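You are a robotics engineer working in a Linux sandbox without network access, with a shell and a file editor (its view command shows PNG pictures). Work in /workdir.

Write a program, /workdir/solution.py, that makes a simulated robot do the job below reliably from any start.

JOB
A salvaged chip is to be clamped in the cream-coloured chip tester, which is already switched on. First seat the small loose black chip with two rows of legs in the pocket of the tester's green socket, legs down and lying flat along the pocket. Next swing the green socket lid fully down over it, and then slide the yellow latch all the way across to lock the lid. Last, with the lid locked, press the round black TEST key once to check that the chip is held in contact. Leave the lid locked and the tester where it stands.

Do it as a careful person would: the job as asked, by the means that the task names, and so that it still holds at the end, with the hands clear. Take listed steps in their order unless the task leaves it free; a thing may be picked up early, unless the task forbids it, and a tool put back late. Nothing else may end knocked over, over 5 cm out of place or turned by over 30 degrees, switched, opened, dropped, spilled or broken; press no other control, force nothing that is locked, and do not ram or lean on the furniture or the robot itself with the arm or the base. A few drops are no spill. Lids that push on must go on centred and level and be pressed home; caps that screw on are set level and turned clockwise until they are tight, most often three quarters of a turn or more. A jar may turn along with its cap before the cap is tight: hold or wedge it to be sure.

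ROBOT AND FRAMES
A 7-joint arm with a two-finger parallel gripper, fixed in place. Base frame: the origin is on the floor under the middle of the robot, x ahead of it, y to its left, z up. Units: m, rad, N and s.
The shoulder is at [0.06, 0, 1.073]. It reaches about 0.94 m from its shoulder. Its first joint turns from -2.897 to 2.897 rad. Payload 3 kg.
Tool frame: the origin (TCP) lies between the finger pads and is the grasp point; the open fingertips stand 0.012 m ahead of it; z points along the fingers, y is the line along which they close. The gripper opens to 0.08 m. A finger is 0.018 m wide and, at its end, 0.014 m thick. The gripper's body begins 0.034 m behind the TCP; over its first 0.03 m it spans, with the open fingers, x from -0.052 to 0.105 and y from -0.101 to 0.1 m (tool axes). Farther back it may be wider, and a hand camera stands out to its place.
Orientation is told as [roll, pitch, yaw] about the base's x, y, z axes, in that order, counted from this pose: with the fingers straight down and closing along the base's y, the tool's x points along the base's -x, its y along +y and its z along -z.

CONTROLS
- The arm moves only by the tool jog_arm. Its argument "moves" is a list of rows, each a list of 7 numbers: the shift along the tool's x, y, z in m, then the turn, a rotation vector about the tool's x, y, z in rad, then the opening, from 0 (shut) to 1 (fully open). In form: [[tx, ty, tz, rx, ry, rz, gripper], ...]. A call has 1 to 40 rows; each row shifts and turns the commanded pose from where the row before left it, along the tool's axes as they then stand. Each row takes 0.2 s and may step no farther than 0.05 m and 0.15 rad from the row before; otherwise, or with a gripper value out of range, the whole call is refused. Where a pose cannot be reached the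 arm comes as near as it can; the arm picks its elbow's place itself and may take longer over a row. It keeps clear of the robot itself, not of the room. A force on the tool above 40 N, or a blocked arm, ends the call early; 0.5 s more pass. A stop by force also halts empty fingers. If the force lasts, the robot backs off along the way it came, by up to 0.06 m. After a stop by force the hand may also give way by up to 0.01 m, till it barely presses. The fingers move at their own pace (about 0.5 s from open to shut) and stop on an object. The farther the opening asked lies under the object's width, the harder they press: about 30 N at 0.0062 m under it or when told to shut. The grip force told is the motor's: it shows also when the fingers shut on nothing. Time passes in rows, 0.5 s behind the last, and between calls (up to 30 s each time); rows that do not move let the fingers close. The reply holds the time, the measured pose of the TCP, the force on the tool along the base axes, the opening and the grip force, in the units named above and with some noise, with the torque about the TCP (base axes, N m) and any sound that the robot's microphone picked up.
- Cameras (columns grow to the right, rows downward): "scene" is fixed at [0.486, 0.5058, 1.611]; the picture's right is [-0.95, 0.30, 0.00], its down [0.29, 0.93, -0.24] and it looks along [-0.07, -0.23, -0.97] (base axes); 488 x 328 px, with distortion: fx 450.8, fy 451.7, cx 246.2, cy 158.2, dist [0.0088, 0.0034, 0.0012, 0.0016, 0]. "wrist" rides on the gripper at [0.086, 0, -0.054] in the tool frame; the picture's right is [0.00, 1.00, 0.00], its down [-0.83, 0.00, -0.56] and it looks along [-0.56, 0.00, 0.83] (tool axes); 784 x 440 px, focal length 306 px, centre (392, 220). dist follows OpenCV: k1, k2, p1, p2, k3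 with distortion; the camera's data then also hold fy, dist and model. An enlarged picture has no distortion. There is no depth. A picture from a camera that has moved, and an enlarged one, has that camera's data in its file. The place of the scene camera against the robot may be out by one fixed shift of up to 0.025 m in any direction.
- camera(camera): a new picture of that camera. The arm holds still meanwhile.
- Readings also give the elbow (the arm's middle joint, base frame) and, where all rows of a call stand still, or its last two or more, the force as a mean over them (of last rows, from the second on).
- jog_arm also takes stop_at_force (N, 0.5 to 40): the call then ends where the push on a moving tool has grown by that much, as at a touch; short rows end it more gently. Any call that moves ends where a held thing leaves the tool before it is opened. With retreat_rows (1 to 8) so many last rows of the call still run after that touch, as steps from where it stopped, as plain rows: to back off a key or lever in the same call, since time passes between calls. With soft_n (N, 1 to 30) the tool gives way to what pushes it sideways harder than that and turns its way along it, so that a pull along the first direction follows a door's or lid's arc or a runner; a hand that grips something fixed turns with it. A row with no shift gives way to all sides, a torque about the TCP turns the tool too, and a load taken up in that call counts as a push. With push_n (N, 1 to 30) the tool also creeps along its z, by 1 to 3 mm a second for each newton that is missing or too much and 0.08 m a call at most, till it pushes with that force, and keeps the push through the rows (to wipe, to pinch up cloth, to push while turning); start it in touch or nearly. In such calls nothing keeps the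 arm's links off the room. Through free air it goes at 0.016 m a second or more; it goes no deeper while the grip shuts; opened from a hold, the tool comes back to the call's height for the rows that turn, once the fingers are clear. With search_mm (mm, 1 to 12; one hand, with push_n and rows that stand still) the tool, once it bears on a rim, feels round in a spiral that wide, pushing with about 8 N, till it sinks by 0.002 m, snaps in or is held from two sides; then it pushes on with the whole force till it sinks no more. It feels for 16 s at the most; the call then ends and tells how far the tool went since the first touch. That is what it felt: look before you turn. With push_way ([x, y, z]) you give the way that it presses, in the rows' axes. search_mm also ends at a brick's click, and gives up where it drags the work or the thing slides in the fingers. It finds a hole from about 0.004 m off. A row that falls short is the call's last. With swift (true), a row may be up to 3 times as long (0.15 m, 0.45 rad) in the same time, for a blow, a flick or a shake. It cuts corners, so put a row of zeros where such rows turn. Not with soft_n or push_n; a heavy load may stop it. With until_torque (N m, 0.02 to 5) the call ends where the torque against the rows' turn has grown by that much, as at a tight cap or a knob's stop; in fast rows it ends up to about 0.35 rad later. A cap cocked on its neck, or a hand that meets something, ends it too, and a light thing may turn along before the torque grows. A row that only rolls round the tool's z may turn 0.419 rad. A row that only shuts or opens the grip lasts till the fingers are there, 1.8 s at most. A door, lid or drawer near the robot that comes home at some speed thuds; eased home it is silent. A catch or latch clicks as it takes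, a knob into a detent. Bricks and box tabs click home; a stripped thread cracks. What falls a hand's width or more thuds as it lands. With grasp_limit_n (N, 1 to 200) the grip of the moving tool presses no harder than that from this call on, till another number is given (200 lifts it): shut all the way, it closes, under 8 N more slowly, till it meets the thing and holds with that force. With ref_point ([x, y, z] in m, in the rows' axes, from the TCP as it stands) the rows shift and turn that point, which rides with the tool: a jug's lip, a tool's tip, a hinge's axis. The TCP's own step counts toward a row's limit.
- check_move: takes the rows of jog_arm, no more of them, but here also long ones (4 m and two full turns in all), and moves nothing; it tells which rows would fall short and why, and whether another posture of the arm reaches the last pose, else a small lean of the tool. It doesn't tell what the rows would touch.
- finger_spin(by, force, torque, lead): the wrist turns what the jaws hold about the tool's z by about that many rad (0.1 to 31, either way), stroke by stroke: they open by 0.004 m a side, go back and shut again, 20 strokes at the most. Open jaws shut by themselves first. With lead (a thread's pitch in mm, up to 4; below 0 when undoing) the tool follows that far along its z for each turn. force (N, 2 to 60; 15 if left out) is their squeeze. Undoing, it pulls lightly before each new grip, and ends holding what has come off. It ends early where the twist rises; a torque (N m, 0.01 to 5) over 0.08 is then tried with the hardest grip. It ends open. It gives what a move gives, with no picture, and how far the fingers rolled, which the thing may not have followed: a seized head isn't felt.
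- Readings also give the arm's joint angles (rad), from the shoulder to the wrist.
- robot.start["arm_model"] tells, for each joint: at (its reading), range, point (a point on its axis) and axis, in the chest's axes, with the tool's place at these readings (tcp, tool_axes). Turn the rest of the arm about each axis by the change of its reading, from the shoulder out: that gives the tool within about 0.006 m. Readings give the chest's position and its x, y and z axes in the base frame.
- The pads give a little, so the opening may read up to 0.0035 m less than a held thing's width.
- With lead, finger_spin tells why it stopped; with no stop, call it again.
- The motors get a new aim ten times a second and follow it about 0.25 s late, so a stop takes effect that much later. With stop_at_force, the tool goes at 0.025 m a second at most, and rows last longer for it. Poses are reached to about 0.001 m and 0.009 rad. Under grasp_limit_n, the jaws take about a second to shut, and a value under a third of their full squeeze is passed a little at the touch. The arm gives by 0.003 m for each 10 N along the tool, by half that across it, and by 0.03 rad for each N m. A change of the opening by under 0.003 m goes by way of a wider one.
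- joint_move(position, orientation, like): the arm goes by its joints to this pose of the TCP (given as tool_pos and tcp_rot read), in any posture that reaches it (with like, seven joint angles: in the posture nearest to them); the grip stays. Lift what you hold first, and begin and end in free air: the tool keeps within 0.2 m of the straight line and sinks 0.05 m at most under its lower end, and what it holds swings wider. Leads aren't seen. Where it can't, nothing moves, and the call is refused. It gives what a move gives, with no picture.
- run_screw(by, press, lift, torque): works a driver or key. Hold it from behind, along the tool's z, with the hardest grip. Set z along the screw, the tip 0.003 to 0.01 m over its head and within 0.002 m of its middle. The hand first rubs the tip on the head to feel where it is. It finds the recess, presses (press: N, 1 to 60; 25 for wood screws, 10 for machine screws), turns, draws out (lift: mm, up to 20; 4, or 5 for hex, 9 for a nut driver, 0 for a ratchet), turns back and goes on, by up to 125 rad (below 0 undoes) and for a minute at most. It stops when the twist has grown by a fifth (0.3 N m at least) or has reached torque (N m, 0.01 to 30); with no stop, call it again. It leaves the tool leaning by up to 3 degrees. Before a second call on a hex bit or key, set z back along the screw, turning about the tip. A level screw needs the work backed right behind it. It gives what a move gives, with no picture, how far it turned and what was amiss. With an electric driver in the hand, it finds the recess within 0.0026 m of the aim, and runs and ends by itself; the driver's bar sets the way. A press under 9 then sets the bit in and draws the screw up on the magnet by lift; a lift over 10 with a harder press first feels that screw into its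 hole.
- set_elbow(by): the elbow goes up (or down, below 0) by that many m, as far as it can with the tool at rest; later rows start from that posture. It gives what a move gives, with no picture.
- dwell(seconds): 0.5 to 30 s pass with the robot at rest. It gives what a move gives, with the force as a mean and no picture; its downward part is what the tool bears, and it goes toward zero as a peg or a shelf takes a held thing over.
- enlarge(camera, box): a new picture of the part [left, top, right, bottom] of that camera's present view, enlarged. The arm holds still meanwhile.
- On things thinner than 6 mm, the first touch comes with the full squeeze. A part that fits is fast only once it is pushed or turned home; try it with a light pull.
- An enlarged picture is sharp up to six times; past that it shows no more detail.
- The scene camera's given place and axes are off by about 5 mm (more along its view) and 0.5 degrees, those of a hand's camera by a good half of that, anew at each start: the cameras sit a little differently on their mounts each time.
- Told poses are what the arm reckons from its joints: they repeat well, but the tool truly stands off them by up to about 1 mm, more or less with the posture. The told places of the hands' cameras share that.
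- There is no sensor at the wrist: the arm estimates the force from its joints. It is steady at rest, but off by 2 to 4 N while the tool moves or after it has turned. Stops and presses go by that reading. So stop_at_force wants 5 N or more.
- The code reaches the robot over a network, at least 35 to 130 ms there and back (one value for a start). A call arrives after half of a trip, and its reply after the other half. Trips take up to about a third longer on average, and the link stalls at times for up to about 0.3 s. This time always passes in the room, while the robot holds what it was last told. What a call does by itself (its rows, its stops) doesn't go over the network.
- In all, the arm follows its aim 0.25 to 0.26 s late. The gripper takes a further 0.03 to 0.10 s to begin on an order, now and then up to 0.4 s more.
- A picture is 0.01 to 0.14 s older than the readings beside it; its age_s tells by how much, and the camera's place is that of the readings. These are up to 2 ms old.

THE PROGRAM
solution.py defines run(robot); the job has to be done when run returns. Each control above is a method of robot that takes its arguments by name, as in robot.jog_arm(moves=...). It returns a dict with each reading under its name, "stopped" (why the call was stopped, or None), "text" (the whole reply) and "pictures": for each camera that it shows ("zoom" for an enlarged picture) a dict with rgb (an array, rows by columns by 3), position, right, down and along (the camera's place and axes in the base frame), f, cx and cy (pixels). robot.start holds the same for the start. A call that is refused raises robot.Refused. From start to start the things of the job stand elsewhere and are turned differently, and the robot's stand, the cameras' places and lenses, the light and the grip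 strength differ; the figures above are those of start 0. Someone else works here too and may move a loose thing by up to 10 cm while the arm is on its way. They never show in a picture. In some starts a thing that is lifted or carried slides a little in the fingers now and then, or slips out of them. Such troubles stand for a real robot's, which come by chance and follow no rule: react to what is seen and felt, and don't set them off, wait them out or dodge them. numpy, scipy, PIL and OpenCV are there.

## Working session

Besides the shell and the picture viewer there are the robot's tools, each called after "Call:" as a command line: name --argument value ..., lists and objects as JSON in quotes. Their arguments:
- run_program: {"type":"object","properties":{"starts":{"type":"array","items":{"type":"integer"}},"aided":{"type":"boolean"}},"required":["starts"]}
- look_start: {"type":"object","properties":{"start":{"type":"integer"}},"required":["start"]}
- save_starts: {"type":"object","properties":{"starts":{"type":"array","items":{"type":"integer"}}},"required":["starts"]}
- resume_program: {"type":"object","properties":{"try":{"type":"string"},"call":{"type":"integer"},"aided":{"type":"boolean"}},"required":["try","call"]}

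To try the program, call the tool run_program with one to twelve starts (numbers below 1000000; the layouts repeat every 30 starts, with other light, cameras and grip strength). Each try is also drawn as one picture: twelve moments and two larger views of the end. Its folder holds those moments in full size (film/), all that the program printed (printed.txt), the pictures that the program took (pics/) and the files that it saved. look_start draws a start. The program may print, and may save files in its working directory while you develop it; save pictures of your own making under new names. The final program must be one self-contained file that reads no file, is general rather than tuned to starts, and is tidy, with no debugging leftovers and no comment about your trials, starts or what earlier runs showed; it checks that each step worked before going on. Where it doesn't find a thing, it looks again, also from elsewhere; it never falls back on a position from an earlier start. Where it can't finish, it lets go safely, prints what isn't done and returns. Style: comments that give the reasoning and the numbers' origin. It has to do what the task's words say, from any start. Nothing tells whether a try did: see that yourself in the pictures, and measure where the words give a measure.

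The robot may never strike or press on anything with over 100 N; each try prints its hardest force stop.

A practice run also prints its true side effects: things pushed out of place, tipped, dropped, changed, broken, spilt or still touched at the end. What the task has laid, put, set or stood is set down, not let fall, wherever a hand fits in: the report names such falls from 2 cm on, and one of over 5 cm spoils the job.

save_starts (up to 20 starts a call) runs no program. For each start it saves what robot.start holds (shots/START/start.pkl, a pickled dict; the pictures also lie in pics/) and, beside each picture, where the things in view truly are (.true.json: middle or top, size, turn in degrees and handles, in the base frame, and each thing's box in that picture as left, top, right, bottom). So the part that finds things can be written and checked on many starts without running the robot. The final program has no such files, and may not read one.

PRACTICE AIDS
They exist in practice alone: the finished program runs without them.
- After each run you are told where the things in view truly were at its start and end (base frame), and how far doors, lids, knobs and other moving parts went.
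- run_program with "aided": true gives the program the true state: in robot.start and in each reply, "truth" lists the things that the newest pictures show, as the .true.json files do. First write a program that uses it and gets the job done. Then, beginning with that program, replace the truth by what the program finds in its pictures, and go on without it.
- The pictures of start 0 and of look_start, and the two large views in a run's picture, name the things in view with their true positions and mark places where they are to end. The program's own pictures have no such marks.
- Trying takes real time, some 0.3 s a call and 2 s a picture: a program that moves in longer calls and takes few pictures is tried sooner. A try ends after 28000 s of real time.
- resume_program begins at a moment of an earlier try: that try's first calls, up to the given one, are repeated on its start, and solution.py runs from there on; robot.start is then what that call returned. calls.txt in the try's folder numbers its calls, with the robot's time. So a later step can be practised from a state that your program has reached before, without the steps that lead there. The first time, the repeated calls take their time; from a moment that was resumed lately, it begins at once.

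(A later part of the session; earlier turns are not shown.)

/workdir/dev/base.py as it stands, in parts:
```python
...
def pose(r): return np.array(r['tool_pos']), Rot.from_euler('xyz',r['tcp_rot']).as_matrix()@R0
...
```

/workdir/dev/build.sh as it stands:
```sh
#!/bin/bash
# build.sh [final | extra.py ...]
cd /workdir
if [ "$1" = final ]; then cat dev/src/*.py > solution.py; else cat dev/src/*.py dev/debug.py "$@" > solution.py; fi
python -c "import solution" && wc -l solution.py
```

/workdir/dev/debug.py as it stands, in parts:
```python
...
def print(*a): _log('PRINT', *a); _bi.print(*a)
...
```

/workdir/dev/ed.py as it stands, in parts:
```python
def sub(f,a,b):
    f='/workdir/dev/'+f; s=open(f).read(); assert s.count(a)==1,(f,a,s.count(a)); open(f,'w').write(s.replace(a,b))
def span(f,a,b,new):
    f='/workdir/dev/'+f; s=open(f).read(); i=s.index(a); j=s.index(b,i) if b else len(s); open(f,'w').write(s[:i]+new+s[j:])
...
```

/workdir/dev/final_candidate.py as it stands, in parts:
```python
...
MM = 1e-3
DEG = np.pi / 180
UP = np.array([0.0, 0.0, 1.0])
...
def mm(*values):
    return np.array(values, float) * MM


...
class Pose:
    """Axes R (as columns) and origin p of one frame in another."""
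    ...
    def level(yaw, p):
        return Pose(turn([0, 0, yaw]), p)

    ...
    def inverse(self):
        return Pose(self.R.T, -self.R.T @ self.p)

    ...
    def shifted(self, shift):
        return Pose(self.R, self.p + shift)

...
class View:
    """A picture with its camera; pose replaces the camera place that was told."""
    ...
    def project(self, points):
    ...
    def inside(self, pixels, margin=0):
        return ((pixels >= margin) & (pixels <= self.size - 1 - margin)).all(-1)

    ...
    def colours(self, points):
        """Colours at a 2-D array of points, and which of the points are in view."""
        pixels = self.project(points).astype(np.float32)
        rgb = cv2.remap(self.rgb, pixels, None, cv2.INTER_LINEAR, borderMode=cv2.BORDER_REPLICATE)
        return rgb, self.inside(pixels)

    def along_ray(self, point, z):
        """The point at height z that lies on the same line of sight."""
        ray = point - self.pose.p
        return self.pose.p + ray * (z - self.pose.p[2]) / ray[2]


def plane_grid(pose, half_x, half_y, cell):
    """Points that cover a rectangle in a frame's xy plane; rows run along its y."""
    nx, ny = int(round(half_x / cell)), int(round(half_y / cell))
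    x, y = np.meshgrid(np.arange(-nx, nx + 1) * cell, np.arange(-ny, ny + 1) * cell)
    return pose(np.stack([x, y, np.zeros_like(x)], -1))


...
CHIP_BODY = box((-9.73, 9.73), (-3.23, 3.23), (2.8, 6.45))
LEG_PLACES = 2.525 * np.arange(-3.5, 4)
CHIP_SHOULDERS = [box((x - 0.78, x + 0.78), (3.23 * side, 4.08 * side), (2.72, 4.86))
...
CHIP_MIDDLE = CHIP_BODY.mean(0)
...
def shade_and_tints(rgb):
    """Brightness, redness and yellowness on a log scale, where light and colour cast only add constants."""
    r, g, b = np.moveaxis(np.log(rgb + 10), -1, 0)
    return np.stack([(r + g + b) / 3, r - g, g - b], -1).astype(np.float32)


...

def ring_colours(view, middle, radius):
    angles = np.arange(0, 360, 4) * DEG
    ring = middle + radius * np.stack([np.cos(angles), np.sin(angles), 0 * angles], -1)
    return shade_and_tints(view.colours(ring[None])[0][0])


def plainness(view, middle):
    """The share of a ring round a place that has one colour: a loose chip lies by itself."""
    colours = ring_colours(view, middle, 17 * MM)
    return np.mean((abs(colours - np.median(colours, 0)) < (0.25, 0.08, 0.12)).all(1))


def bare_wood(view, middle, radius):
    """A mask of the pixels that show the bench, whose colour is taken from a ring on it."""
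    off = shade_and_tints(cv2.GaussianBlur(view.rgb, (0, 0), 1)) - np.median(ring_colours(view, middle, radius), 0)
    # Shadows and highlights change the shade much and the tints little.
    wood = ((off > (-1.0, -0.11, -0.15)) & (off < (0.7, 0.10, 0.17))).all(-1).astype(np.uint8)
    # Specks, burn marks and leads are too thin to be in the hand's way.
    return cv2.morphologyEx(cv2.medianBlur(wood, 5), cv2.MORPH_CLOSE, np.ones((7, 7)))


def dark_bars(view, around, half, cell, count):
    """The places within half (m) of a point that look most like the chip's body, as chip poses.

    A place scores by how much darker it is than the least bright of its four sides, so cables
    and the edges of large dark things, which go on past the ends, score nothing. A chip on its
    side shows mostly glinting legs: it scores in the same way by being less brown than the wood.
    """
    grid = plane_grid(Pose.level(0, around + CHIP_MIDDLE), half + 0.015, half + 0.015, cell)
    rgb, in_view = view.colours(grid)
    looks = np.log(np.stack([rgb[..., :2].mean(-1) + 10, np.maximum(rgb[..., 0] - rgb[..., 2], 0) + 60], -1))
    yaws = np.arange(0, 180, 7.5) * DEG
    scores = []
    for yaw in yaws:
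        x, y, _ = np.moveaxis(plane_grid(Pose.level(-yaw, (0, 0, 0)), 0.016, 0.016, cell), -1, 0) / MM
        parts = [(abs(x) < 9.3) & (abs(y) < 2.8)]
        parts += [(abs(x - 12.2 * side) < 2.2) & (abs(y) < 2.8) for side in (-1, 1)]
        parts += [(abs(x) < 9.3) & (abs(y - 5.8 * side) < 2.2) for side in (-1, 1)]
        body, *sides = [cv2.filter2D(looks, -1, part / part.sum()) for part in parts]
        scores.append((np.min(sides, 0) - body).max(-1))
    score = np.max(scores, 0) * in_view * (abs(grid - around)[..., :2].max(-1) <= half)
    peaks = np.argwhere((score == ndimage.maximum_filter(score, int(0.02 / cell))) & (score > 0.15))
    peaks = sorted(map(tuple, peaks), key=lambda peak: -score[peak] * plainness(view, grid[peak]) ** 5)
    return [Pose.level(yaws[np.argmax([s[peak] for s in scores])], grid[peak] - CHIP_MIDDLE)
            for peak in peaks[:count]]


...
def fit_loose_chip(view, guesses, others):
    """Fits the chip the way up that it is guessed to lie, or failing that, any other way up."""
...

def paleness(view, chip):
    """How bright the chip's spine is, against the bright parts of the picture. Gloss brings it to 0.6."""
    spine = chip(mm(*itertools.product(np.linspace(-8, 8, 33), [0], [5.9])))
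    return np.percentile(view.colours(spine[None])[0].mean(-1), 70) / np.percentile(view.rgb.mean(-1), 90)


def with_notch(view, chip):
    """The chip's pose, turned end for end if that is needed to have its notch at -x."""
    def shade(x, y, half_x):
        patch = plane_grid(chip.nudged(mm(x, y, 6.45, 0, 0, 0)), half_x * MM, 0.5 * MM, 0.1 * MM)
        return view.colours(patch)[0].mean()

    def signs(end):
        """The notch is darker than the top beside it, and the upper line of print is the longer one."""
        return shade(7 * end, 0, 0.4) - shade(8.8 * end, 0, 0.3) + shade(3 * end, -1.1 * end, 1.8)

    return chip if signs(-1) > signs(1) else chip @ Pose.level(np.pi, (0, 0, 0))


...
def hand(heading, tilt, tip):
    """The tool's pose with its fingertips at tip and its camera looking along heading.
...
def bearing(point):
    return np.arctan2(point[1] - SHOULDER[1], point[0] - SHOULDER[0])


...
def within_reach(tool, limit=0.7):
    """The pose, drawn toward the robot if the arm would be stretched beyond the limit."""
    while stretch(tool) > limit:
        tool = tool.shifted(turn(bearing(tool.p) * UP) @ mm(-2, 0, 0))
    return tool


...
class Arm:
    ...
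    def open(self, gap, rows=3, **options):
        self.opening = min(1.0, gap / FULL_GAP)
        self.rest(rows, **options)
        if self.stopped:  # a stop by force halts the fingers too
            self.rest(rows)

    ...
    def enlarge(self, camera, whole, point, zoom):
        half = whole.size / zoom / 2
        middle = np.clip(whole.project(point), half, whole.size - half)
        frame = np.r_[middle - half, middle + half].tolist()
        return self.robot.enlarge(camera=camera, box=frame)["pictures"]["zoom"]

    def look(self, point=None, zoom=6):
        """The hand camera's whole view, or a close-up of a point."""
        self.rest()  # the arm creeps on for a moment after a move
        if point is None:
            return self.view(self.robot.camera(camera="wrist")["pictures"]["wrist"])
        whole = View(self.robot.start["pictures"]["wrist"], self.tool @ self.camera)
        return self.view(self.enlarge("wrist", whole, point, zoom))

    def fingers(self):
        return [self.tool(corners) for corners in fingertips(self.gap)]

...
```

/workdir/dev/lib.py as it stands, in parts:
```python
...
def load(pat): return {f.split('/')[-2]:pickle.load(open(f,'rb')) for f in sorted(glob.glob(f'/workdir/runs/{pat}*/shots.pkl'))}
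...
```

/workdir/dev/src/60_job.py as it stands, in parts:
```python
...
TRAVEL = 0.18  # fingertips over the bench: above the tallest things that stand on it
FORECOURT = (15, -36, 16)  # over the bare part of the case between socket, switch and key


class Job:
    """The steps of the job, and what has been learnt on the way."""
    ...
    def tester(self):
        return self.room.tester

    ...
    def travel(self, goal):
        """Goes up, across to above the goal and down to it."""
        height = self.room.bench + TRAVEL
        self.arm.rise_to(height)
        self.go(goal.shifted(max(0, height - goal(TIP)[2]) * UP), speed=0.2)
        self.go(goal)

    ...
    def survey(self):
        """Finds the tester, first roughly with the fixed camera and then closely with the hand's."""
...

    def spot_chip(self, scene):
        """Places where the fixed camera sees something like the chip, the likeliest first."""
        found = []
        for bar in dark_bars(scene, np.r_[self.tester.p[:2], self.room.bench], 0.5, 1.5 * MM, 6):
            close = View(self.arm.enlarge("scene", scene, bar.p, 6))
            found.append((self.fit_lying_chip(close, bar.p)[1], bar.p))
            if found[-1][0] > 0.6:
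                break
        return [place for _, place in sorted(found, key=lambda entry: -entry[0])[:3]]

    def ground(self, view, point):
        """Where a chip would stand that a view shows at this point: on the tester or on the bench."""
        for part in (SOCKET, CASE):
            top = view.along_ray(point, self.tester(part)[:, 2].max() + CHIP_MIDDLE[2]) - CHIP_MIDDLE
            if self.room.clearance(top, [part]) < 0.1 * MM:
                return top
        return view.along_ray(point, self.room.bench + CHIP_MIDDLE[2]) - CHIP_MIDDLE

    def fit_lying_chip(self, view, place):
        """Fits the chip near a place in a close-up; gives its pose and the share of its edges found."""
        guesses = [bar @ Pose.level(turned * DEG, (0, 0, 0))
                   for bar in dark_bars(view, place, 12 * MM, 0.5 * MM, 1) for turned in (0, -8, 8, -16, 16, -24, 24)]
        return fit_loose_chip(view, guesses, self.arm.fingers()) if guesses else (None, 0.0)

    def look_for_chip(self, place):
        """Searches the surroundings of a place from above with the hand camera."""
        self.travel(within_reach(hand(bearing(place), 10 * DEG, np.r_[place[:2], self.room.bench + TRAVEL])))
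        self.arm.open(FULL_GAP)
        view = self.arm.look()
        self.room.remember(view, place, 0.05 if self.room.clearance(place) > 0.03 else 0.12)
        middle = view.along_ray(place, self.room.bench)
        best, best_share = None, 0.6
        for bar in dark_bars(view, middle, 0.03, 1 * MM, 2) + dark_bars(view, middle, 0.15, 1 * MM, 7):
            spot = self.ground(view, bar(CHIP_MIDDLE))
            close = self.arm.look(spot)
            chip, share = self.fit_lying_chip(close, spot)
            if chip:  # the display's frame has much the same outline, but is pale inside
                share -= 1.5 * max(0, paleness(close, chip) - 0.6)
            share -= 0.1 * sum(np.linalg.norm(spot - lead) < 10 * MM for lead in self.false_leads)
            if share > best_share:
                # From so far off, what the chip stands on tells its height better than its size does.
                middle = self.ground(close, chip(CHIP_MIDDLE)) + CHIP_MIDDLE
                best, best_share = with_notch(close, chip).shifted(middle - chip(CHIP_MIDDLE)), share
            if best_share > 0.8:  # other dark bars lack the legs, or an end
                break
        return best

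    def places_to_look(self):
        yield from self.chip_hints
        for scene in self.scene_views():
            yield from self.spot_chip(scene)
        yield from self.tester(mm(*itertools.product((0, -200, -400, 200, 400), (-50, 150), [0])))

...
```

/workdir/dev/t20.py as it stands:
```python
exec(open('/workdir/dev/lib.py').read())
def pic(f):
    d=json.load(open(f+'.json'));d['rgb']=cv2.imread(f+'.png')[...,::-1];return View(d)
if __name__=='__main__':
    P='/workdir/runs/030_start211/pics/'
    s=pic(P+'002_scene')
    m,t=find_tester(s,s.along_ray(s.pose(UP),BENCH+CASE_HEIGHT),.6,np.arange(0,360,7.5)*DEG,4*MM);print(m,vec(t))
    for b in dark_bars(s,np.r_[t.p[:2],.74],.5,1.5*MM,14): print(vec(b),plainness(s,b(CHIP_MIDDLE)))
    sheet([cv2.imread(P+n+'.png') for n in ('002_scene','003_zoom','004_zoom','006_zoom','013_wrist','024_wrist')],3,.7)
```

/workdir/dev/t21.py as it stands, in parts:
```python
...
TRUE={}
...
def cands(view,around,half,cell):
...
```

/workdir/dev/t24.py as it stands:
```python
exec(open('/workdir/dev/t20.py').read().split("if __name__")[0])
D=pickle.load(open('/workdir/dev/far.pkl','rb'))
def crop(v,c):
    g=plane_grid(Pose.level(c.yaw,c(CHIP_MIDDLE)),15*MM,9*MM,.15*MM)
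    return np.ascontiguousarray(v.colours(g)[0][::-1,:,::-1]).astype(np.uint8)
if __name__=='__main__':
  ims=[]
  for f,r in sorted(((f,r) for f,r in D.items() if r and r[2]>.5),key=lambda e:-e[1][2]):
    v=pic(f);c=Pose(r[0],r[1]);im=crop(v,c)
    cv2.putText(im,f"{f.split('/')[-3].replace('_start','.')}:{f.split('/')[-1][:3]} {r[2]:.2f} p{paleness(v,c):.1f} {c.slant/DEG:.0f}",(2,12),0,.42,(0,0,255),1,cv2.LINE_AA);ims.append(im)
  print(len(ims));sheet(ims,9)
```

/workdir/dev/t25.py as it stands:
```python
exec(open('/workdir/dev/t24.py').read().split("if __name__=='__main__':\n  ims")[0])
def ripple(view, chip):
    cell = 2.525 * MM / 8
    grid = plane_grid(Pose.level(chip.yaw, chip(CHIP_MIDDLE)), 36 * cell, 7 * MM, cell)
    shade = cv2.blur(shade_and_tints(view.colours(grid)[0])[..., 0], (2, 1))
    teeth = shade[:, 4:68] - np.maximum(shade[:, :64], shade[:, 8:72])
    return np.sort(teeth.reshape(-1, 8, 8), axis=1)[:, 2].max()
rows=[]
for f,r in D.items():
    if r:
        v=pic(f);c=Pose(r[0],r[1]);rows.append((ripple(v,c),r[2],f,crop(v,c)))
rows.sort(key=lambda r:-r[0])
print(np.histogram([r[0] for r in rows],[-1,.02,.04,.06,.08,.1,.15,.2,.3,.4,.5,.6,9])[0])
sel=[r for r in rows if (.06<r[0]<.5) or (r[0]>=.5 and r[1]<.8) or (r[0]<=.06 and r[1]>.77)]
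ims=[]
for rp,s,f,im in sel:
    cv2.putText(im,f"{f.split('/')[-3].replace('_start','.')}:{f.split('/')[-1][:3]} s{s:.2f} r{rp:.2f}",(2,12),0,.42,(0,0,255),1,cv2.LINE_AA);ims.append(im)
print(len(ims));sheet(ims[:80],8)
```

View /workdir/dev/m.png

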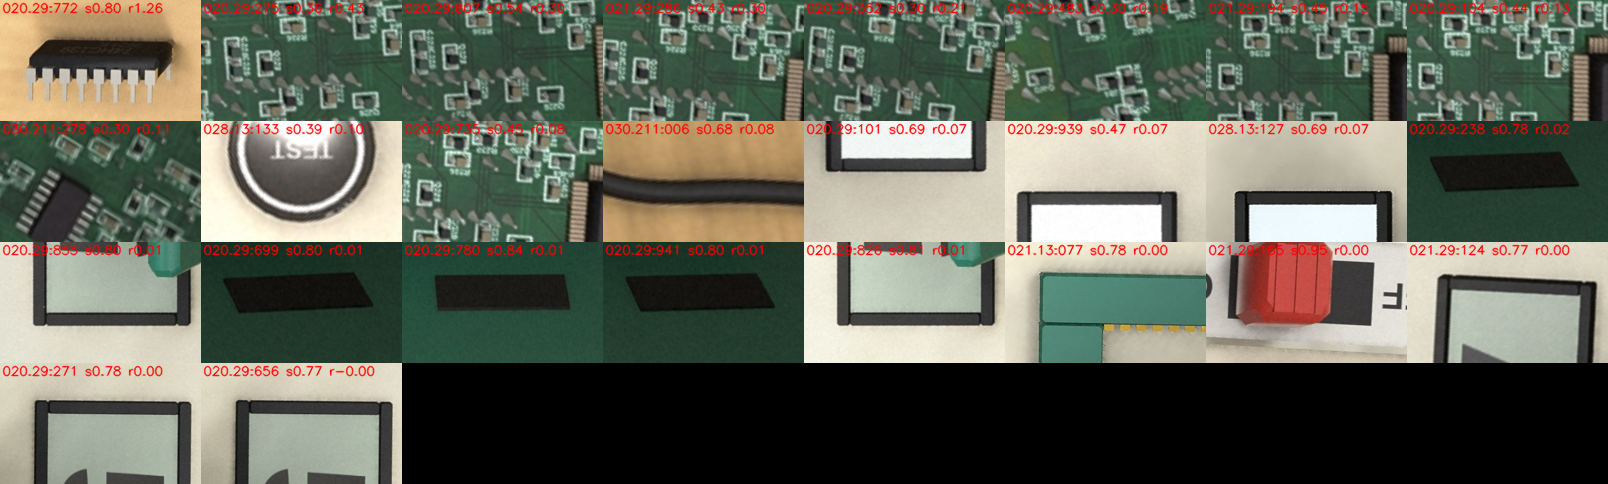

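```bash
cd /workdir && export OMP_NUM_THREADS=1 OPENBLAS_NUM_THREADS=1; cat > dev/t27.py <<'E'
exec(open('/workdir/dev/t21.py').read().split("def job")[0])
exec('def ripple'+open('/workdir/dev/t25.py').read().split('def ripple')[1].split('rows=[]')[0])
D=pickle.load(open('/workdir/dev/far.pkl','rb'))
def job(a):
    f,chip=a;v=pic(f)
    # a window like the search's, laid toward the clutter-rich middle of the view
    mid=v.along_ray(v.pose(UP),.74);mid=chip+np.clip(mid-chip,-.1,.1);mid[2]=.74
    return f,int(re.findall(r'(\d+)/pics',f)[0]),v.along_ray(chip,.7446),(0,0),cands(v,mid,.15,1*MM)
A=[]
for d in sorted({os.path.dirname(f) for f in D}):
    ws=sorted(f[:-4] for f in glob.glob(d+'/*_wrist.png'))[1:]
    n=int(re.findall(r'(\d+)/pics',d)[0]);chip=TRUE[n%30][0]
    if chip is not None and ws and np.linalg.norm(chip-TRUE[n%30][1])<.2 and pic(ws[0]).inside(pic(ws[0]).project(chip),15): A.append((ws[0],chip))
    for w,nx in zip(ws,ws[1:]+[d+'/zzz']):
        for z in sorted(f for f in D if w<f<nx and D[f] and D[f][2]>.7):
            v=pic(z);c=Pose(*D[z][:2])
            if v.pose.p[2]<1.2 and ripple(v,c)>.45: A.append((w,c(CHIP_MIDDLE)));break
print(len(A));cv2.setNumThreads(1)
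with Pool(2) as p: pickle.dump(p.map(job,A),open('/workdir/dev/wrist_cands.pkl','wb'))
E
time python dev/t27.py
cat > dev/t22.py <<'E'
exec(open('/workdir/dev/t20.py').read().split("if __name__")[0])
for name in ('scene','wrist'):
  T=[]
  for f,n,chip,_,C in pickle.load(open(f'/workdir/dev/{name}_cands.pkl','rb')):
    s=pic(f);d=np.array([np.linalg.norm((c[0]-chip)[:2]) for c in C]);i=d.argmin()
    if d[i]>.012: print('missing',f[14:],d[i].round(3));continue
    T.append((f,i,np.array([c[2] for c in C]),np.array([plainness(s,c[0]) for c in C])))
  print(name,len(T))
  for sn,sf in (('max',lambda s:s.max(1)),('sum',lambda s:s.clip(0).sum(1)),('sum2',lambda s:s.clip(0)@[1,2]),('max2',lambda s:(s*[1,2]).max(1))):
    for pn,pf in (('0',lambda p:p**0),('1',lambda p:p),('2',lambda p:p**2),('5',lambda p:p**5),('c.7^3',lambda p:np.minimum(p,.7)**3),('c.6^3',lambda p:np.minimum(p,.6)**3)):
        rk=np.array([(sf(sc)*pf(pl)>(sf(sc)*pf(pl))[i]).sum() for f,i,sc,pl in T]);print(sn,pn,'mean %.2f'%rk.mean(),np.sort(rk)[-12:],T[rk.argmax()][0][14:])
E
python dev/t22.py
```

```text
175
scene 71
max 0 mean 0.76 [1 1 1 1 1 2 2 2 4 5 6 8] /4/pics/000_scene
max 1 mean 0.20 [0 0 0 0 0 0 1 1 1 3 4 4] /961/pics/000_scene
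max 2 mean 0.62 [ 0  0  0  0  0  0  0  1  1  2 14 26] 030_start211/pics/000_scene
max 5 mean 1.31 [ 0  0  1  1  1  1  2  2  2  9 27 47] 030_start211/pics/000_scene
max c.7^3 mean 0.31 [1 1 1 1 1 1 1 1 2 3 4 4] /961/pics/000_scene
max c.6^3 mean 0.39 [1 1 1 1 1 1 1 1 2 3 3 4] /4/pics/000_scene
sum 0 mean 0.08 [0 0 0 0 0 0 1 1 1 1 1 1] /908/pics/000_scene
sum 1 mean 0.07 [0 0 0 0 0 0 0 0 0 1 1 3] /961/pics/000_scene
sum 2 mean 0.39 [ 0  0  0  0  0  0  0  0  0  1 10 17] 030_start211/pics/000_scene
sum 5 mean 1.07 [ 0  0  0  0  0  0  1  1  1  8 22 43] 030_start211/pics/000_scene
sum c.7^3 mean 0.07 [0 0 0 0 0 0 0 0 0 1 2 2] /961/pics/000_scene
sum c.6^3 mean 0.04 [0 0 0 0 0 0 0 0 0 1 1 1] /908/pics/000_scene
sum2 0 mean 0.06 [0 0 0 0 0 0 0 0 0 1 1 2] /913/pics/000_scene
sum2 1 mean 0.01 [0 0 0 0 0 0 0 0 0 0 0 1] /961/pics/000_scene
sum2 2 mean 0.30 [ 0  0  0  0  0  0  0  0  0  0  8 13] 030_start211/pics/000_scene
sum2 5 mean 0.97 [ 0  0  0  0  0  0  0  1  1  7 22 38] 030_start211/pics/000_scene
sum2 c.7^3 mean 0.06 [0 0 0 0 0 0 0 0 0 0 1 3] 030_start211/pics/000_scene
sum2 c.6^3 mean 0.01 [0 0 0 0 0 0 0 0 0 0 0 1] /913/pics/000_scene
max2 0 mean 0.65 [1 1 1 1 1 1 2 2 3 4 6 8] /4/pics/000_scene
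max2 1 mean 0.15 [0 0 0 0 0 0 0 0 1 1 4 5] 030_start211/pics/000_scene
max2 2 mean 0.62 [ 0  0  0  0  0  0  0  0  0  1 14 29] 030_start211/pics/000_scene
max2 5 mean 1.25 [ 0  0  0  0  0  1  1  1  2  9 28 47] 030_start211/pics/000_scene
max2 c.7^3 mean 0.32 [0 0 1 1 1 1 1 1 1 4 5 7] 030_start211/pics/000_scene
max2 c.6^3 mean 0.35 [1 1 1 1 1 1 1 1 1 2 3 5] /4/pics/000_scene
wrist 175
max 0 mean 0.32 [2 2 2 2 3 3 3 3 4 4 4 6] 020_start0/pics/074_wrist
max 1 mean 0.58 [ 1  2  4  4  8  8  9 10 12 13 13 16] 019_start0/pics/060_wrist
max 2 mean 0.69 [ 2  3  5  9 10 11 11 12 13 14 14 16] 019_start0/pics/060_wrist
max 5 mean 0.90 [ 5  8  9 11 11 12 12 13 13 14 15 16] 019_start0/pics/060_wrist
max c.7^3 mean 0.74 [ 2  3  4 10 11 11 12 13 13 14 15 16] 019_start0/pics/060_wrist
max c.6^3 mean 0.67 [ 2  2  3  4  7  9 11 13 13 14 15 16] 019_start0/pics/060_wrist
sum 0 mean 0.33 [2 2 2 2 3 4 4 4 4 5 6 7] 020_start0/pics/074_wrist
sum 1 mean 0.63 [ 2  2  4  7  9 10 10 10 13 13 13 16] 019_start0/pics/060_wrist
sum 2 mean 0.70 [ 3  5  5  9 10 11 11 12 13 14 14 16] 019_start0/pics/060_wrist
sum 5 mean 0.85 [ 5  8  8 11 11 12 12 13 13 14 15 16] 019_start0/pics/060_wrist
sum c.7^3 mean 0.74 [ 2  4  5 10 10 11 12 13 13 14 15 16] 019_start0/pics/060_wrist
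sum c.6^3 mean 0.70 [ 2  2  5  7 10 10 10 13 13 14 15 16] 019_start0/pics/060_wrist
sum2 0 mean 0.30 [1 1 2 2 3 3 5 5 6 7 8 9] 020_start0/pics/074_wrist
sum2 1 mean 0.66 [ 2  3  4  7 10 10 10 11 13 13 14 16] 019_start0/pics/060_wrist
sum2 2 mean 0.73 [ 4  5  6  9 10 11 12 12 13 14 14 16] 019_start0/pics/060_wrist
sum2 5 mean 0.85 [ 4  6  8 11 11 12 12 13 13 14 15 16] 019_start0/pics/060_wrist
sum2 c.7^3 mean 0.72 [ 2  3  5 10 10 11 12 13 13 14 15 16] 019_start0/pics/060_wrist
sum2 c.6^3 mean 0.69 [ 1  2  5  8 10 11 11 13 13 14 15 16] 019_start0/pics/060_wrist
max2 0 mean 0.16 [1 1 1 1 1 2 2 2 2 3 4 6] 020_start0/pics/074_wrist
max2 1 mean 0.58 [ 0  2  4  4  9  9  9 10 13 13 13 16] 019_start0/pics/060_wrist
max2 2 mean 0.68 [ 0  3  5  9 10 11 12 12 13 14 14 16] 019_start0/pics/060_wrist
max2 5 mean 0.87 [ 6  8  9 11 11 12 12 13 13 14 15 16] 019_start0/pics/060_wrist
max2 c.7^3 mean 0.71 [ 2  2  4 10 11 11 12 13 13 14 15 16] 019_start0/pics/060_wrist
max2 c.6^3 mean 0.63 [ 2  2  2  4  8 10 11 13 13 14 15 16] 019_start0/pics/060_wrist
real	2m11.186s
user	4m10.662s
sys	0m3.555s
```

```bash
cd /workdir && cp -r dev/src dev/src_r030 && cat dev/ed.py && python - <<'E'
exec(open('dev/ed.py').read())
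s=open(F).read()
a=s.index('def ring_colours');b=s.index('    # Shadows and highlights')
s=s[:a]+'''def bare_wood(view, middle, radius):
    """A mask of the pixels that show the bench, whose colour is taken from a ring on it."""
    angles = np.arange(0, 360, 4) * DEG
    ring = middle + radius * np.stack([np.cos(angles), np.sin(angles), 0 * angles], -1)
    bench = np.median(shade_and_tints(view.colours(ring[None])[0][0]), 0)
    off = shade_and_tints(cv2.GaussianBlur(view.rgb, (0, 0), 1)) - bench
'''+s[b:]
a=s.index('def paleness');b=s.index('def with_notch')
s=s[:a]+'''def leg_contrast(view, chip):
    """How much brighter (log scale) six of a row's eight legs are than the gaps on both their sides.

    The chip gives over 0.5 whichever way up it lies. Leads, burn marks and slots, which can have
    much the same outline, give under 0.1.
    """
    cell = LEG_PITCH * MM / 8
    grid = plane_grid(Pose.level(chip.yaw, chip(CHIP_MIDDLE)), 36 * cell, 7 * MM, cell)
    shade = cv2.blur(shade_and_tints(view.colours(grid)[0])[..., 0], (2, 1))
    teeth = shade[:, 4:68] - np.maximum(shade[:, :64], shade[:, 8:72])
    return np.sort(teeth.reshape(-1, 8, 8), axis=1)[:, 2].max()


'''+s[b:]
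open(F,'w').write(s)
sub(S,"LEG_PLACES = 2.525 * np.arange(-3.5, 4)","LEG_PITCH = 2.525\nLEG_PLACES = LEG_PITCH * np.arange(-3.5, 4)")
sub(F,'''    A place scores by how much darker it is than the least bright of its four sides, so cables
    and the edges of large dark things, which go on past the ends, score nothing. A chip on its
    side shows mostly glinting legs: it scores in the same way by being less brown than the wood.
''','''    A place scores by how much darker it is than the least bright of its four sides, so cables
    and the edges of large dark things, which go on past the ends, score little. It scores in the
    same way by being less brown: that tells it from a burn mark, and also finds a chip on its
    side, which shows mostly glinting legs.
''')
sub(F,"scores.append((np.min(sides, 0) - body).max(-1))","scores.append(np.maximum(np.min(sides, 0) - body, 0) @ (1, 1.5))")
sub(F,"key=lambda peak: -score[peak] * plainness(view, grid[peak]) ** 5)","key=lambda peak: -score[peak])")
s=open(J).read()
a=s.index('    def spot_chip');b=s.index('    def ground')
s=s[:a]+'''    def spot_chip(self, scene):
        """Places where the fixed camera sees something like the chip, the likeliest first."""
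        found = []
        for bar in dark_bars(scene, np.r_[self.tester.p[:2], self.room.bench], 0.5, 1.5 * MM, 8):
            likeness = self.fit_lying_chip(View(self.arm.enlarge("scene", scene, bar.p, 6)), bar.p)[1]
            if likeness > 0.3:
                found.append((likeness, bar.p))
            if likeness > SURE:
                break
        return [place for _, place in sorted(found, key=lambda entry: -entry[0])]

'''+s[b:]
a=s.index('    def fit_lying_chip');b=s.index('    def look_for_chip')
s=s[:a]+'''    def fit_lying_chip(self, view, place):
        """Fits the chip near a place in a close-up; gives its pose and a likeness up to 1, by outline and legs."""
        guesses = [bar @ Pose.level(turned * DEG, (0, 0, 0))
                   for bar in dark_bars(view, place, 12 * MM, 0.5 * MM, 1) for turned in (0, -8, 8, -16, 16, -24, 24)]
        if not guesses:
            return None, 0.0
        chip, share = fit_loose_chip(view, guesses, self.arm.fingers())
        return chip, share * min(1, leg_contrast(view, chip) / 0.4)

'''+s[b:]
a=s.index('        best, best_share = None, 0.6');b=s.index('    def places_to_look')
s=s[:a]+'''        best, best_likeness = None, 0.55
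        for bar in dark_bars(view, middle, 0.03, 1 * MM, 2) + dark_bars(view, middle, 0.15, 1 * MM, 9):
            spot = self.ground(view, bar(CHIP_MIDDLE))
            close = self.arm.look(spot)
            chip, likeness = self.fit_lying_chip(close, spot)
            likeness -= 0.1 * sum(np.linalg.norm(spot - lead) < 10 * MM for lead in self.false_leads)
            if likeness > best_likeness:
                # From so far off, what the chip stands on tells its height better than its size does.
                middle = self.ground(close, chip(CHIP_MIDDLE)) + CHIP_MIDDLE
                best, best_likeness = with_notch(close, chip).shifted(middle - chip(CHIP_MIDDLE)), likeness
            if likeness > SURE:
                break
        return best

'''+s[b:]
open(J,'w').write(s)
sub(J,"""between socket, switch and key
""","""between socket, switch and key
SURE = 0.75  # a likeness to the chip that nothing else reaches: a patch of circuit board comes to 0.4
""")
E
cat > dev/x_cands.py <<'E'
def _run(robot):
    job = Job(robot); job.survey()
    def rate(v, spot, tag):
        g=[b@Pose.level(t*DEG,(0,0,0)) for b in dark_bars(v,spot,12*MM,.5*MM,1) for t in (0,-8,8,-16,16,-24,24)]
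        if not g: return
        c,s=fit_loose_chip(v,g,job.arm.fingers()); r=leg_contrast(v,c)
        if r>.12 or s>.75: _bi.print(tag,len(_V)-1,(job.tester.inverse()(spot)*1e3).round(),round(s,2),round(float(r),2))
    for i,place in enumerate(job.tester(mm((0,150,0),(-200,150,0),(-400,150,0),(200,150,0),(400,150,0)))):
        job.travel(within_reach(hand(bearing(place), 10 * DEG, np.r_[place[:2], job.room.bench + TRAVEL])))
        view=job.arm.look(); middle=view.along_ray(place, job.room.bench)
        for k,bar in enumerate(dark_bars(view, middle, 0.15, 1 * MM, 12)):
            spot=job.ground(view, bar(CHIP_MIDDLE)); rate(job.arm.look(spot),spot,f'{i}.{k}')
E
dev/build.sh dev/x_cands.py
for r in 022_start44 023_start74; do echo $r; grep -E "spot_chip|look_for_chip|find_tester" runs/$r/log.txt | head -8 | cut -c1-200; done; for n in 10 16 17 27; do r=$(ls -d runs/01[67]_start$n | tail -1); echo $r;  grep -E "spot_chip|= look_for_chip" $r/log.txt | head -4 | cut -c1-200; done
```

```text
def sub(f,a,b):
    f='/workdir/dev/'+f; s=open(f).read(); assert s.count(a)==1,(f,a,s.count(a)); open(f,'w').write(s.replace(a,b))
def span(f,a,b,new):
    f='/workdir/dev/'+f; s=open(f).read(); i=s.index(a); j=s.index(b,i) if b else len(s); open(f,'w').write(s[:i]+new+s[j:])
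C,S,F,A,P,J=['src/'+n+'.py' for n in('10_core','20_shapes','30_find','40_arm','50_plan','60_job')]
1500 solution.py
022_start44
= find_tester (0.8456, [186.24 648.89 774.     0.     0.   -45.  ])
= spot_chip ([118.7 879.9 740. ], [127.7 626.4 740. ])
= find_tester (0.7992, [26.87  4.24  0.    0.    0.    0.  ])
> look_for_chip
= look_for_chip [-207.94  118.72  -34.      0.05    0.08  161.12]
> look_for_chip
= look_for_chip [-212.37  139.7   -33.98   -5.22    0.85   71.21]
> look_for_chip
023_start74
= find_tester (0.8592, [217.26 625.46 774.     0.     0.   -45.  ])
= spot_chip ([151.3 859.5 740. ])
= find_tester (0.8202, [-11.31   0.     0.     0.     0.     0.  ])
> look_for_chip
= look_for_chip [-209.21  119.64  -34.      0.05    0.07  161.01]
> look_for_chip
= look_for_chip [-164.16   -6.19  -34.     -0.04    0.    137.65]

runs/016_start16
= spot_chip ([873.6  78.7 740. ])
= look_for_chip [-387.73   10.18  -34.      0.      0.    173.87]
= look_for_chip [-312.21   47.64  -34.      0.      0.    176.89]
= look_for_chip [-277.08  -22.6   -34.      0.      0.   -138.61]
runs/016_start17
= spot_chip ([ 869.9 -111.5  740. ])
= look_for_chip [-141.56  160.91  -34.      0.      0.    -16.88]
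= look_for_chip [-158.88   73.08  -34.      0.      0.     28.01]
runs/017_start27
= spot_chip ([ 846.4 -106.9  740. ])
= look_for_chip [-130.31   96.05  -34.      0.      0.    -86.32]
= look_for_chip [-164.54   -9.68  -34.      0.      0.   -175.87]
= look_for_chip [122.89 -16.65 -34.     0.     0.     0.22]Traceback (most recent call last):
  File "<stdin>", line 2, in <module>
FileNotFoundError: [Errno 2] No such file or directory: 'src/30_find.py'
ls: cannot access 'runs/01[67]_start10': No such file or directory
grep: /log.txt: No such file or directory
```

```bash
cd /workdir && python - <<'E'
exec(open('dev/ed.py').read())
span(F,'def ring_colours','    # Shadows and highlights','''def bare_wood(view, middle, radius):
    """A mask of the pixels that show the bench, whose colour is taken from a ring on it."""
    angles = np.arange(0, 360, 4) * DEG
    ring = middle + radius * np.stack([np.cos(angles), np.sin(angles), 0 * angles], -1)
    bench = np.median(shade_and_tints(view.colours(ring[None])[0][0]), 0)
    off = shade_and_tints(cv2.GaussianBlur(view.rgb, (0, 0), 1)) - bench
''')
span(F,'def paleness','def with_notch','''def leg_contrast(view, chip):
    """How much brighter (log scale) six of a row's eight legs are than the gaps on both their sides.

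    The chip gives over 0.5 whichever way up it lies. Leads, burn marks and slots, which can have
    much the same outline, give under 0.1.
    """
    cell = LEG_PITCH * MM / 8
    grid = plane_grid(Pose.level(chip.yaw, chip(CHIP_MIDDLE)), 36 * cell, 7 * MM, cell)
    shade = cv2.blur(shade_and_tints(view.colours(grid)[0])[..., 0], (2, 1))
    teeth = shade[:, 4:68] - np.maximum(shade[:, :64], shade[:, 8:72])
    return np.sort(teeth.reshape(-1, 8, 8), axis=1)[:, 2].max()


''')
sub(S,"LEG_PLACES = 2.525 * np.arange(-3.5, 4)","LEG_PITCH = 2.525\nLEG_PLACES = LEG_PITCH * np.arange(-3.5, 4)")
sub(F,'''    A place scores by how much darker it is than the least bright of its four sides, so cables
    and the edges of large dark things, which go on past the ends, score nothing. A chip on its
    side shows mostly glinting legs: it scores in the same way by being less brown than the wood.
''','''    A place scores by how much darker it is than the least bright of its four sides, so cables
    and the edges of large dark things, which go on past the ends, score little. It scores in the
    same way by being less brown: that tells it from a burn mark, and also finds a chip on its
    side, which shows mostly glinting legs.
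''')
sub(F,"scores.append((np.min(sides, 0) - body).max(-1))","scores.append(np.maximum(np.min(sides, 0) - body, 0) @ (1, 1.5))")
sub(F,"key=lambda peak: -score[peak] * plainness(view, grid[peak]) ** 5)","key=lambda peak: -score[peak])")
span(J,'    def spot_chip','    def ground','''    def spot_chip(self, scene):
        """Places where the fixed camera sees something like the chip, the likeliest first."""
        found = []
        for bar in dark_bars(scene, np.r_[self.tester.p[:2], self.room.bench], 0.5, 1.5 * MM, 8):
            likeness = self.fit_lying_chip(View(self.arm.enlarge("scene", scene, bar.p, 6)), bar.p)[1]
            if likeness > 0.3:
                found.append((likeness, bar.p))
            if likeness > SURE:
                break
        return [place for _, place in sorted(found, key=lambda entry: -entry[0])]

''')
span(J,'    def fit_lying_chip','    def look_for_chip','''    def fit_lying_chip(self, view, place):
        """Fits the chip near a place in a close-up; gives its pose and a likeness up to 1, by outline and legs."""
        guesses = [bar @ Pose.level(turned * DEG, (0, 0, 0))
                   for bar in dark_bars(view, place, 12 * MM, 0.5 * MM, 1) for turned in (0, -8, 8, -16, 16, -24, 24)]
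        if not guesses:
            return None, 0.0
        chip, share = fit_loose_chip(view, guesses, self.arm.fingers())
        return chip, share * min(1, leg_contrast(view, chip) / 0.4)

''')
span(J,'        best, best_share = None, 0.6','    def places_to_look','''        best, best_likeness = None, 0.55
        for bar in dark_bars(view, middle, 0.03, 1 * MM, 2) + dark_bars(view, middle, 0.15, 1 * MM, 9):
            spot = self.ground(view, bar(CHIP_MIDDLE))
            close = self.arm.look(spot)
            chip, likeness = self.fit_lying_chip(close, spot)
            likeness -= 0.1 * sum(np.linalg.norm(spot - lead) < 10 * MM for lead in self.false_leads)
            if likeness > best_likeness:
                # From so far off, what the chip stands on tells its height better than its size does.
                middle = self.ground(close, chip(CHIP_MIDDLE)) + CHIP_MIDDLE
                best, best_likeness = with_notch(close, chip).shifted(middle - chip(CHIP_MIDDLE)), likeness
            if likeness > SURE:
                break
        return best

''')
sub(J,"""between socket, switch and key
""","""between socket, switch and key
SURE = 0.75  # a likeness to the chip that nothing else reaches: a patch of circuit board comes to 0.4
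""")
E
dev/build.sh dev/x_cands.py
```

```text
1503 solution.py
```

Call:
run_program --starts '[211,217]'

```text
start 211: the program ran to its end; ended at 207 s after 154 calls; force stops 0; side effects: none; picture: runs/032_start211/film.png
truly, at the start (base frame, m): logic chip middle [0.512, 0.269, 0.743], turned 172.0 degrees; test socket top [0.545, 0.35, 0.774], turned -90.0 degrees; test socket lid middle [0.567, 0.35, 0.806], turned to 100.0 degrees (shut 0.0, open 100.0); test socket latch middle [0.526, 0.383, 0.785], slid to 0.0 (shut 0.007, open 0.0); test key middle [0.488, 0.315, 0.776], slid to -0.0 (shut 0.0, open 0.002); chip tester switch middle [0.485, 0.375, 0.779], slid to 0.01 (shut 0.0, open 0.01)
truly, at the end (base frame, m): logic chip middle [0.512, 0.269, 0.743], turned 172.0 degrees; test socket top [0.545, 0.35, 0.774], turned -90.0 degrees; test socket lid middle [0.567, 0.35, 0.806], turned to 100.0 degrees (shut 0.0, open 100.0); test socket latch middle [0.526, 0.383, 0.785], slid to 0.0 (shut 0.007, open 0.0); test key middle [0.488, 0.315, 0.776], slid to -0.0 (shut 0.0, open 0.002); red test lead middle [0.694, -0.068, 0.747]; black test lead middle [0.695, 0.017, 0.747]; red probe middle [0.819, -0.1, 0.747], turned -90.0 degrees; multimeter dial middle [0.872, -0.025, 0.783], turned to 0.0 degrees (shut 0.0, open 120.0); 1 amp fuse middle [0.73, -0.19, 0.747], turned -90.0 degrees; black probe middle [0.819, 0.049, 0.747], turned -90.0 degrees; used perfboard middle [0.64, -0.2, 0.741], turned -90.0 degrees; multimeter middle [0.879, -0.025, 0.762], turned -90.0 degrees; chip tray middle [0.75, -0.22, 0.746], turned -90.0 degrees; blown fuse middle [0.728, -0.245, 0.747], turned -90.0 degrees; wash dish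 middle [0.92, 0.125, 0.763], turned -90.0 degrees
truly, parts that move: test socket lid turns from 0 (shut) to 100 (open) degrees: 100 at the start, 100 to 100 on the way, 100 at the end; test socket latch slides from 7 (shut) to 0 (open) mm: 0 at the start, 0 to 0 on the way, 0 at the end; test key slides from 0 (shut) to 2 (open) mm: -0 at the start, -0 to -0 on the way, -0 at the end; chip tester switch slides from 0 (shut) to 10 (open) mm: 10 at the start, 10 to 10 on the way, 10 at the end; supply trimmer turns from 0 (shut) to 240 (open) degrees: 120 at the start, 120 to 120 on the way, 120 at the end; hot plate dial turns from 0 (shut) to 180 (open) degrees: 0 at the start, 0 to 0 on the way, 0 at the end; fume fan switch slides from 0 (shut) to 10 (open) mm: 0 at the start, 0 to 0 on the way, 0 at the end; green pump release button slides from 0 (shut) to 2 (open) mm: -0 at the start, -0 to -0 on the way, -0 at the end
0.1 4 [ 55. 301. -34.] 0.96 0.02
2.5 34 [-547.  142.  -34.] 0.82 -0.01
2.6 35 [-525.  151.  -34.] 0.76 -0.01
3.8 50 [302. 307. -34.] 0.81 0.01

start 217: the program ran to its end; ended at 195 s after 153 calls; force stops 0; side effects: none; picture: runs/032_start217/film.png
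truly, at the start (base frame, m): logic chip middle [0.638, 0.481, 0.743], turned 126.0 degrees; test socket top [0.545, 0.35, 0.774], turned -90.0 degrees; test socket lid middle [0.567, 0.35, 0.806], turned to 100.0 degrees (shut 0.0, open 100.0); test socket latch middle [0.526, 0.383, 0.785], slid to 0.0 (shut 0.007, open 0.0); test key middle [0.488, 0.315, 0.776], slid to -0.0 (shut 0.0, open 0.002); used perfboard middle [0.64, -0.2, 0.741], turned -90.0 degrees; red test lead middle [0.694, -0.068, 0.747]; black test lead middle [0.695, 0.018, 0.747]; 1 amp fuse middle [0.73, -0.19, 0.747], turned -90.0 degrees
truly, at the end (base frame, m): logic chip middle [0.638, 0.481, 0.743], turned 126.0 degrees; test socket top [0.545, 0.35, 0.774], turned -90.0 degrees; test socket lid middle [0.567, 0.35, 0.806], turned to 100.0 degrees (shut 0.0, open 100.0); test socket latch middle [0.526, 0.383, 0.785], slid to 0.0 (shut 0.007, open 0.0); test key middle [0.488, 0.315, 0.776], slid to -0.0 (shut 0.0, open 0.002); red test lead middle [0.694, -0.068, 0.747]; black test lead middle [0.695, 0.018, 0.747]; red probe middle [0.819, -0.1, 0.747], turned -90.0 degrees; multimeter dial middle [0.872, -0.025, 0.783], turned to 0.0 degrees (shut 0.0, open 120.0); 1 amp fuse middle [0.73, -0.19, 0.747], turned -90.0 degrees; black probe middle [0.819, 0.05, 0.747], turned -90.0 degrees; used perfboard middle [0.64, -0.2, 0.741], turned -90.0 degrees; multimeter middle [0.879, -0.025, 0.762], turned -90.0 degrees; chip tray middle [0.75, -0.22, 0.746], turned -90.0 degrees; blown fuse middle [0.728, -0.245, 0.747], turned -90.0 degrees; wash dish middle [0.92, 0.125, 0.763], turned -90.0 degrees
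truly, parts that move: test socket lid turns from 0 (shut) to 100 (open) degrees: 100 at the start, 100 to 100 on the way, 100 at the end; test socket latch slides from 7 (shut) to 0 (open) mm: 0 at the start, 0 to 0 on the way, 0 at the end; test key slides from 0 (shut) to 2 (open) mm: -0 at the start, -0 to -0 on the way, -0 at the end; supply trimmer turns from 0 (shut) to 240 (open) degrees: 120 at the start, 120 to 120 on the way, 120 at the end; chip tester switch slides from 0 (shut) to 10 (open) mm: 10 at the start, 10 to 10 on the way, 10 at the end; hot plate dial turns from 0 (shut) to 180 (open) degrees: 0 at the start, 0 to 0 on the way, 0 at the end; fume fan switch slides from 0 (shut) to 10 (open) mm: 0 at the start, 0 to 0 on the way, 0 at the end; green pump release button slides from 0 (shut) to 2 (open) mm: -0 at the start, -0 to -0 on the way, -0 at the end
0.0 3 [-130.   93.  -34.] 0.98 1.01
1.0 16 [-132.   91.  -34.] 0.93 1.33
2.4 33 [-537.  151.  -34.] 0.77 -0.01
2.5 34 [-550.  143.  -34.] 0.84 -0.01
2.6 35 [-540.  140.  -34.] 0.84 -0.01
```

```bash
cd /workdir && dev/build.sh
```

```text
1491 solution.py
```

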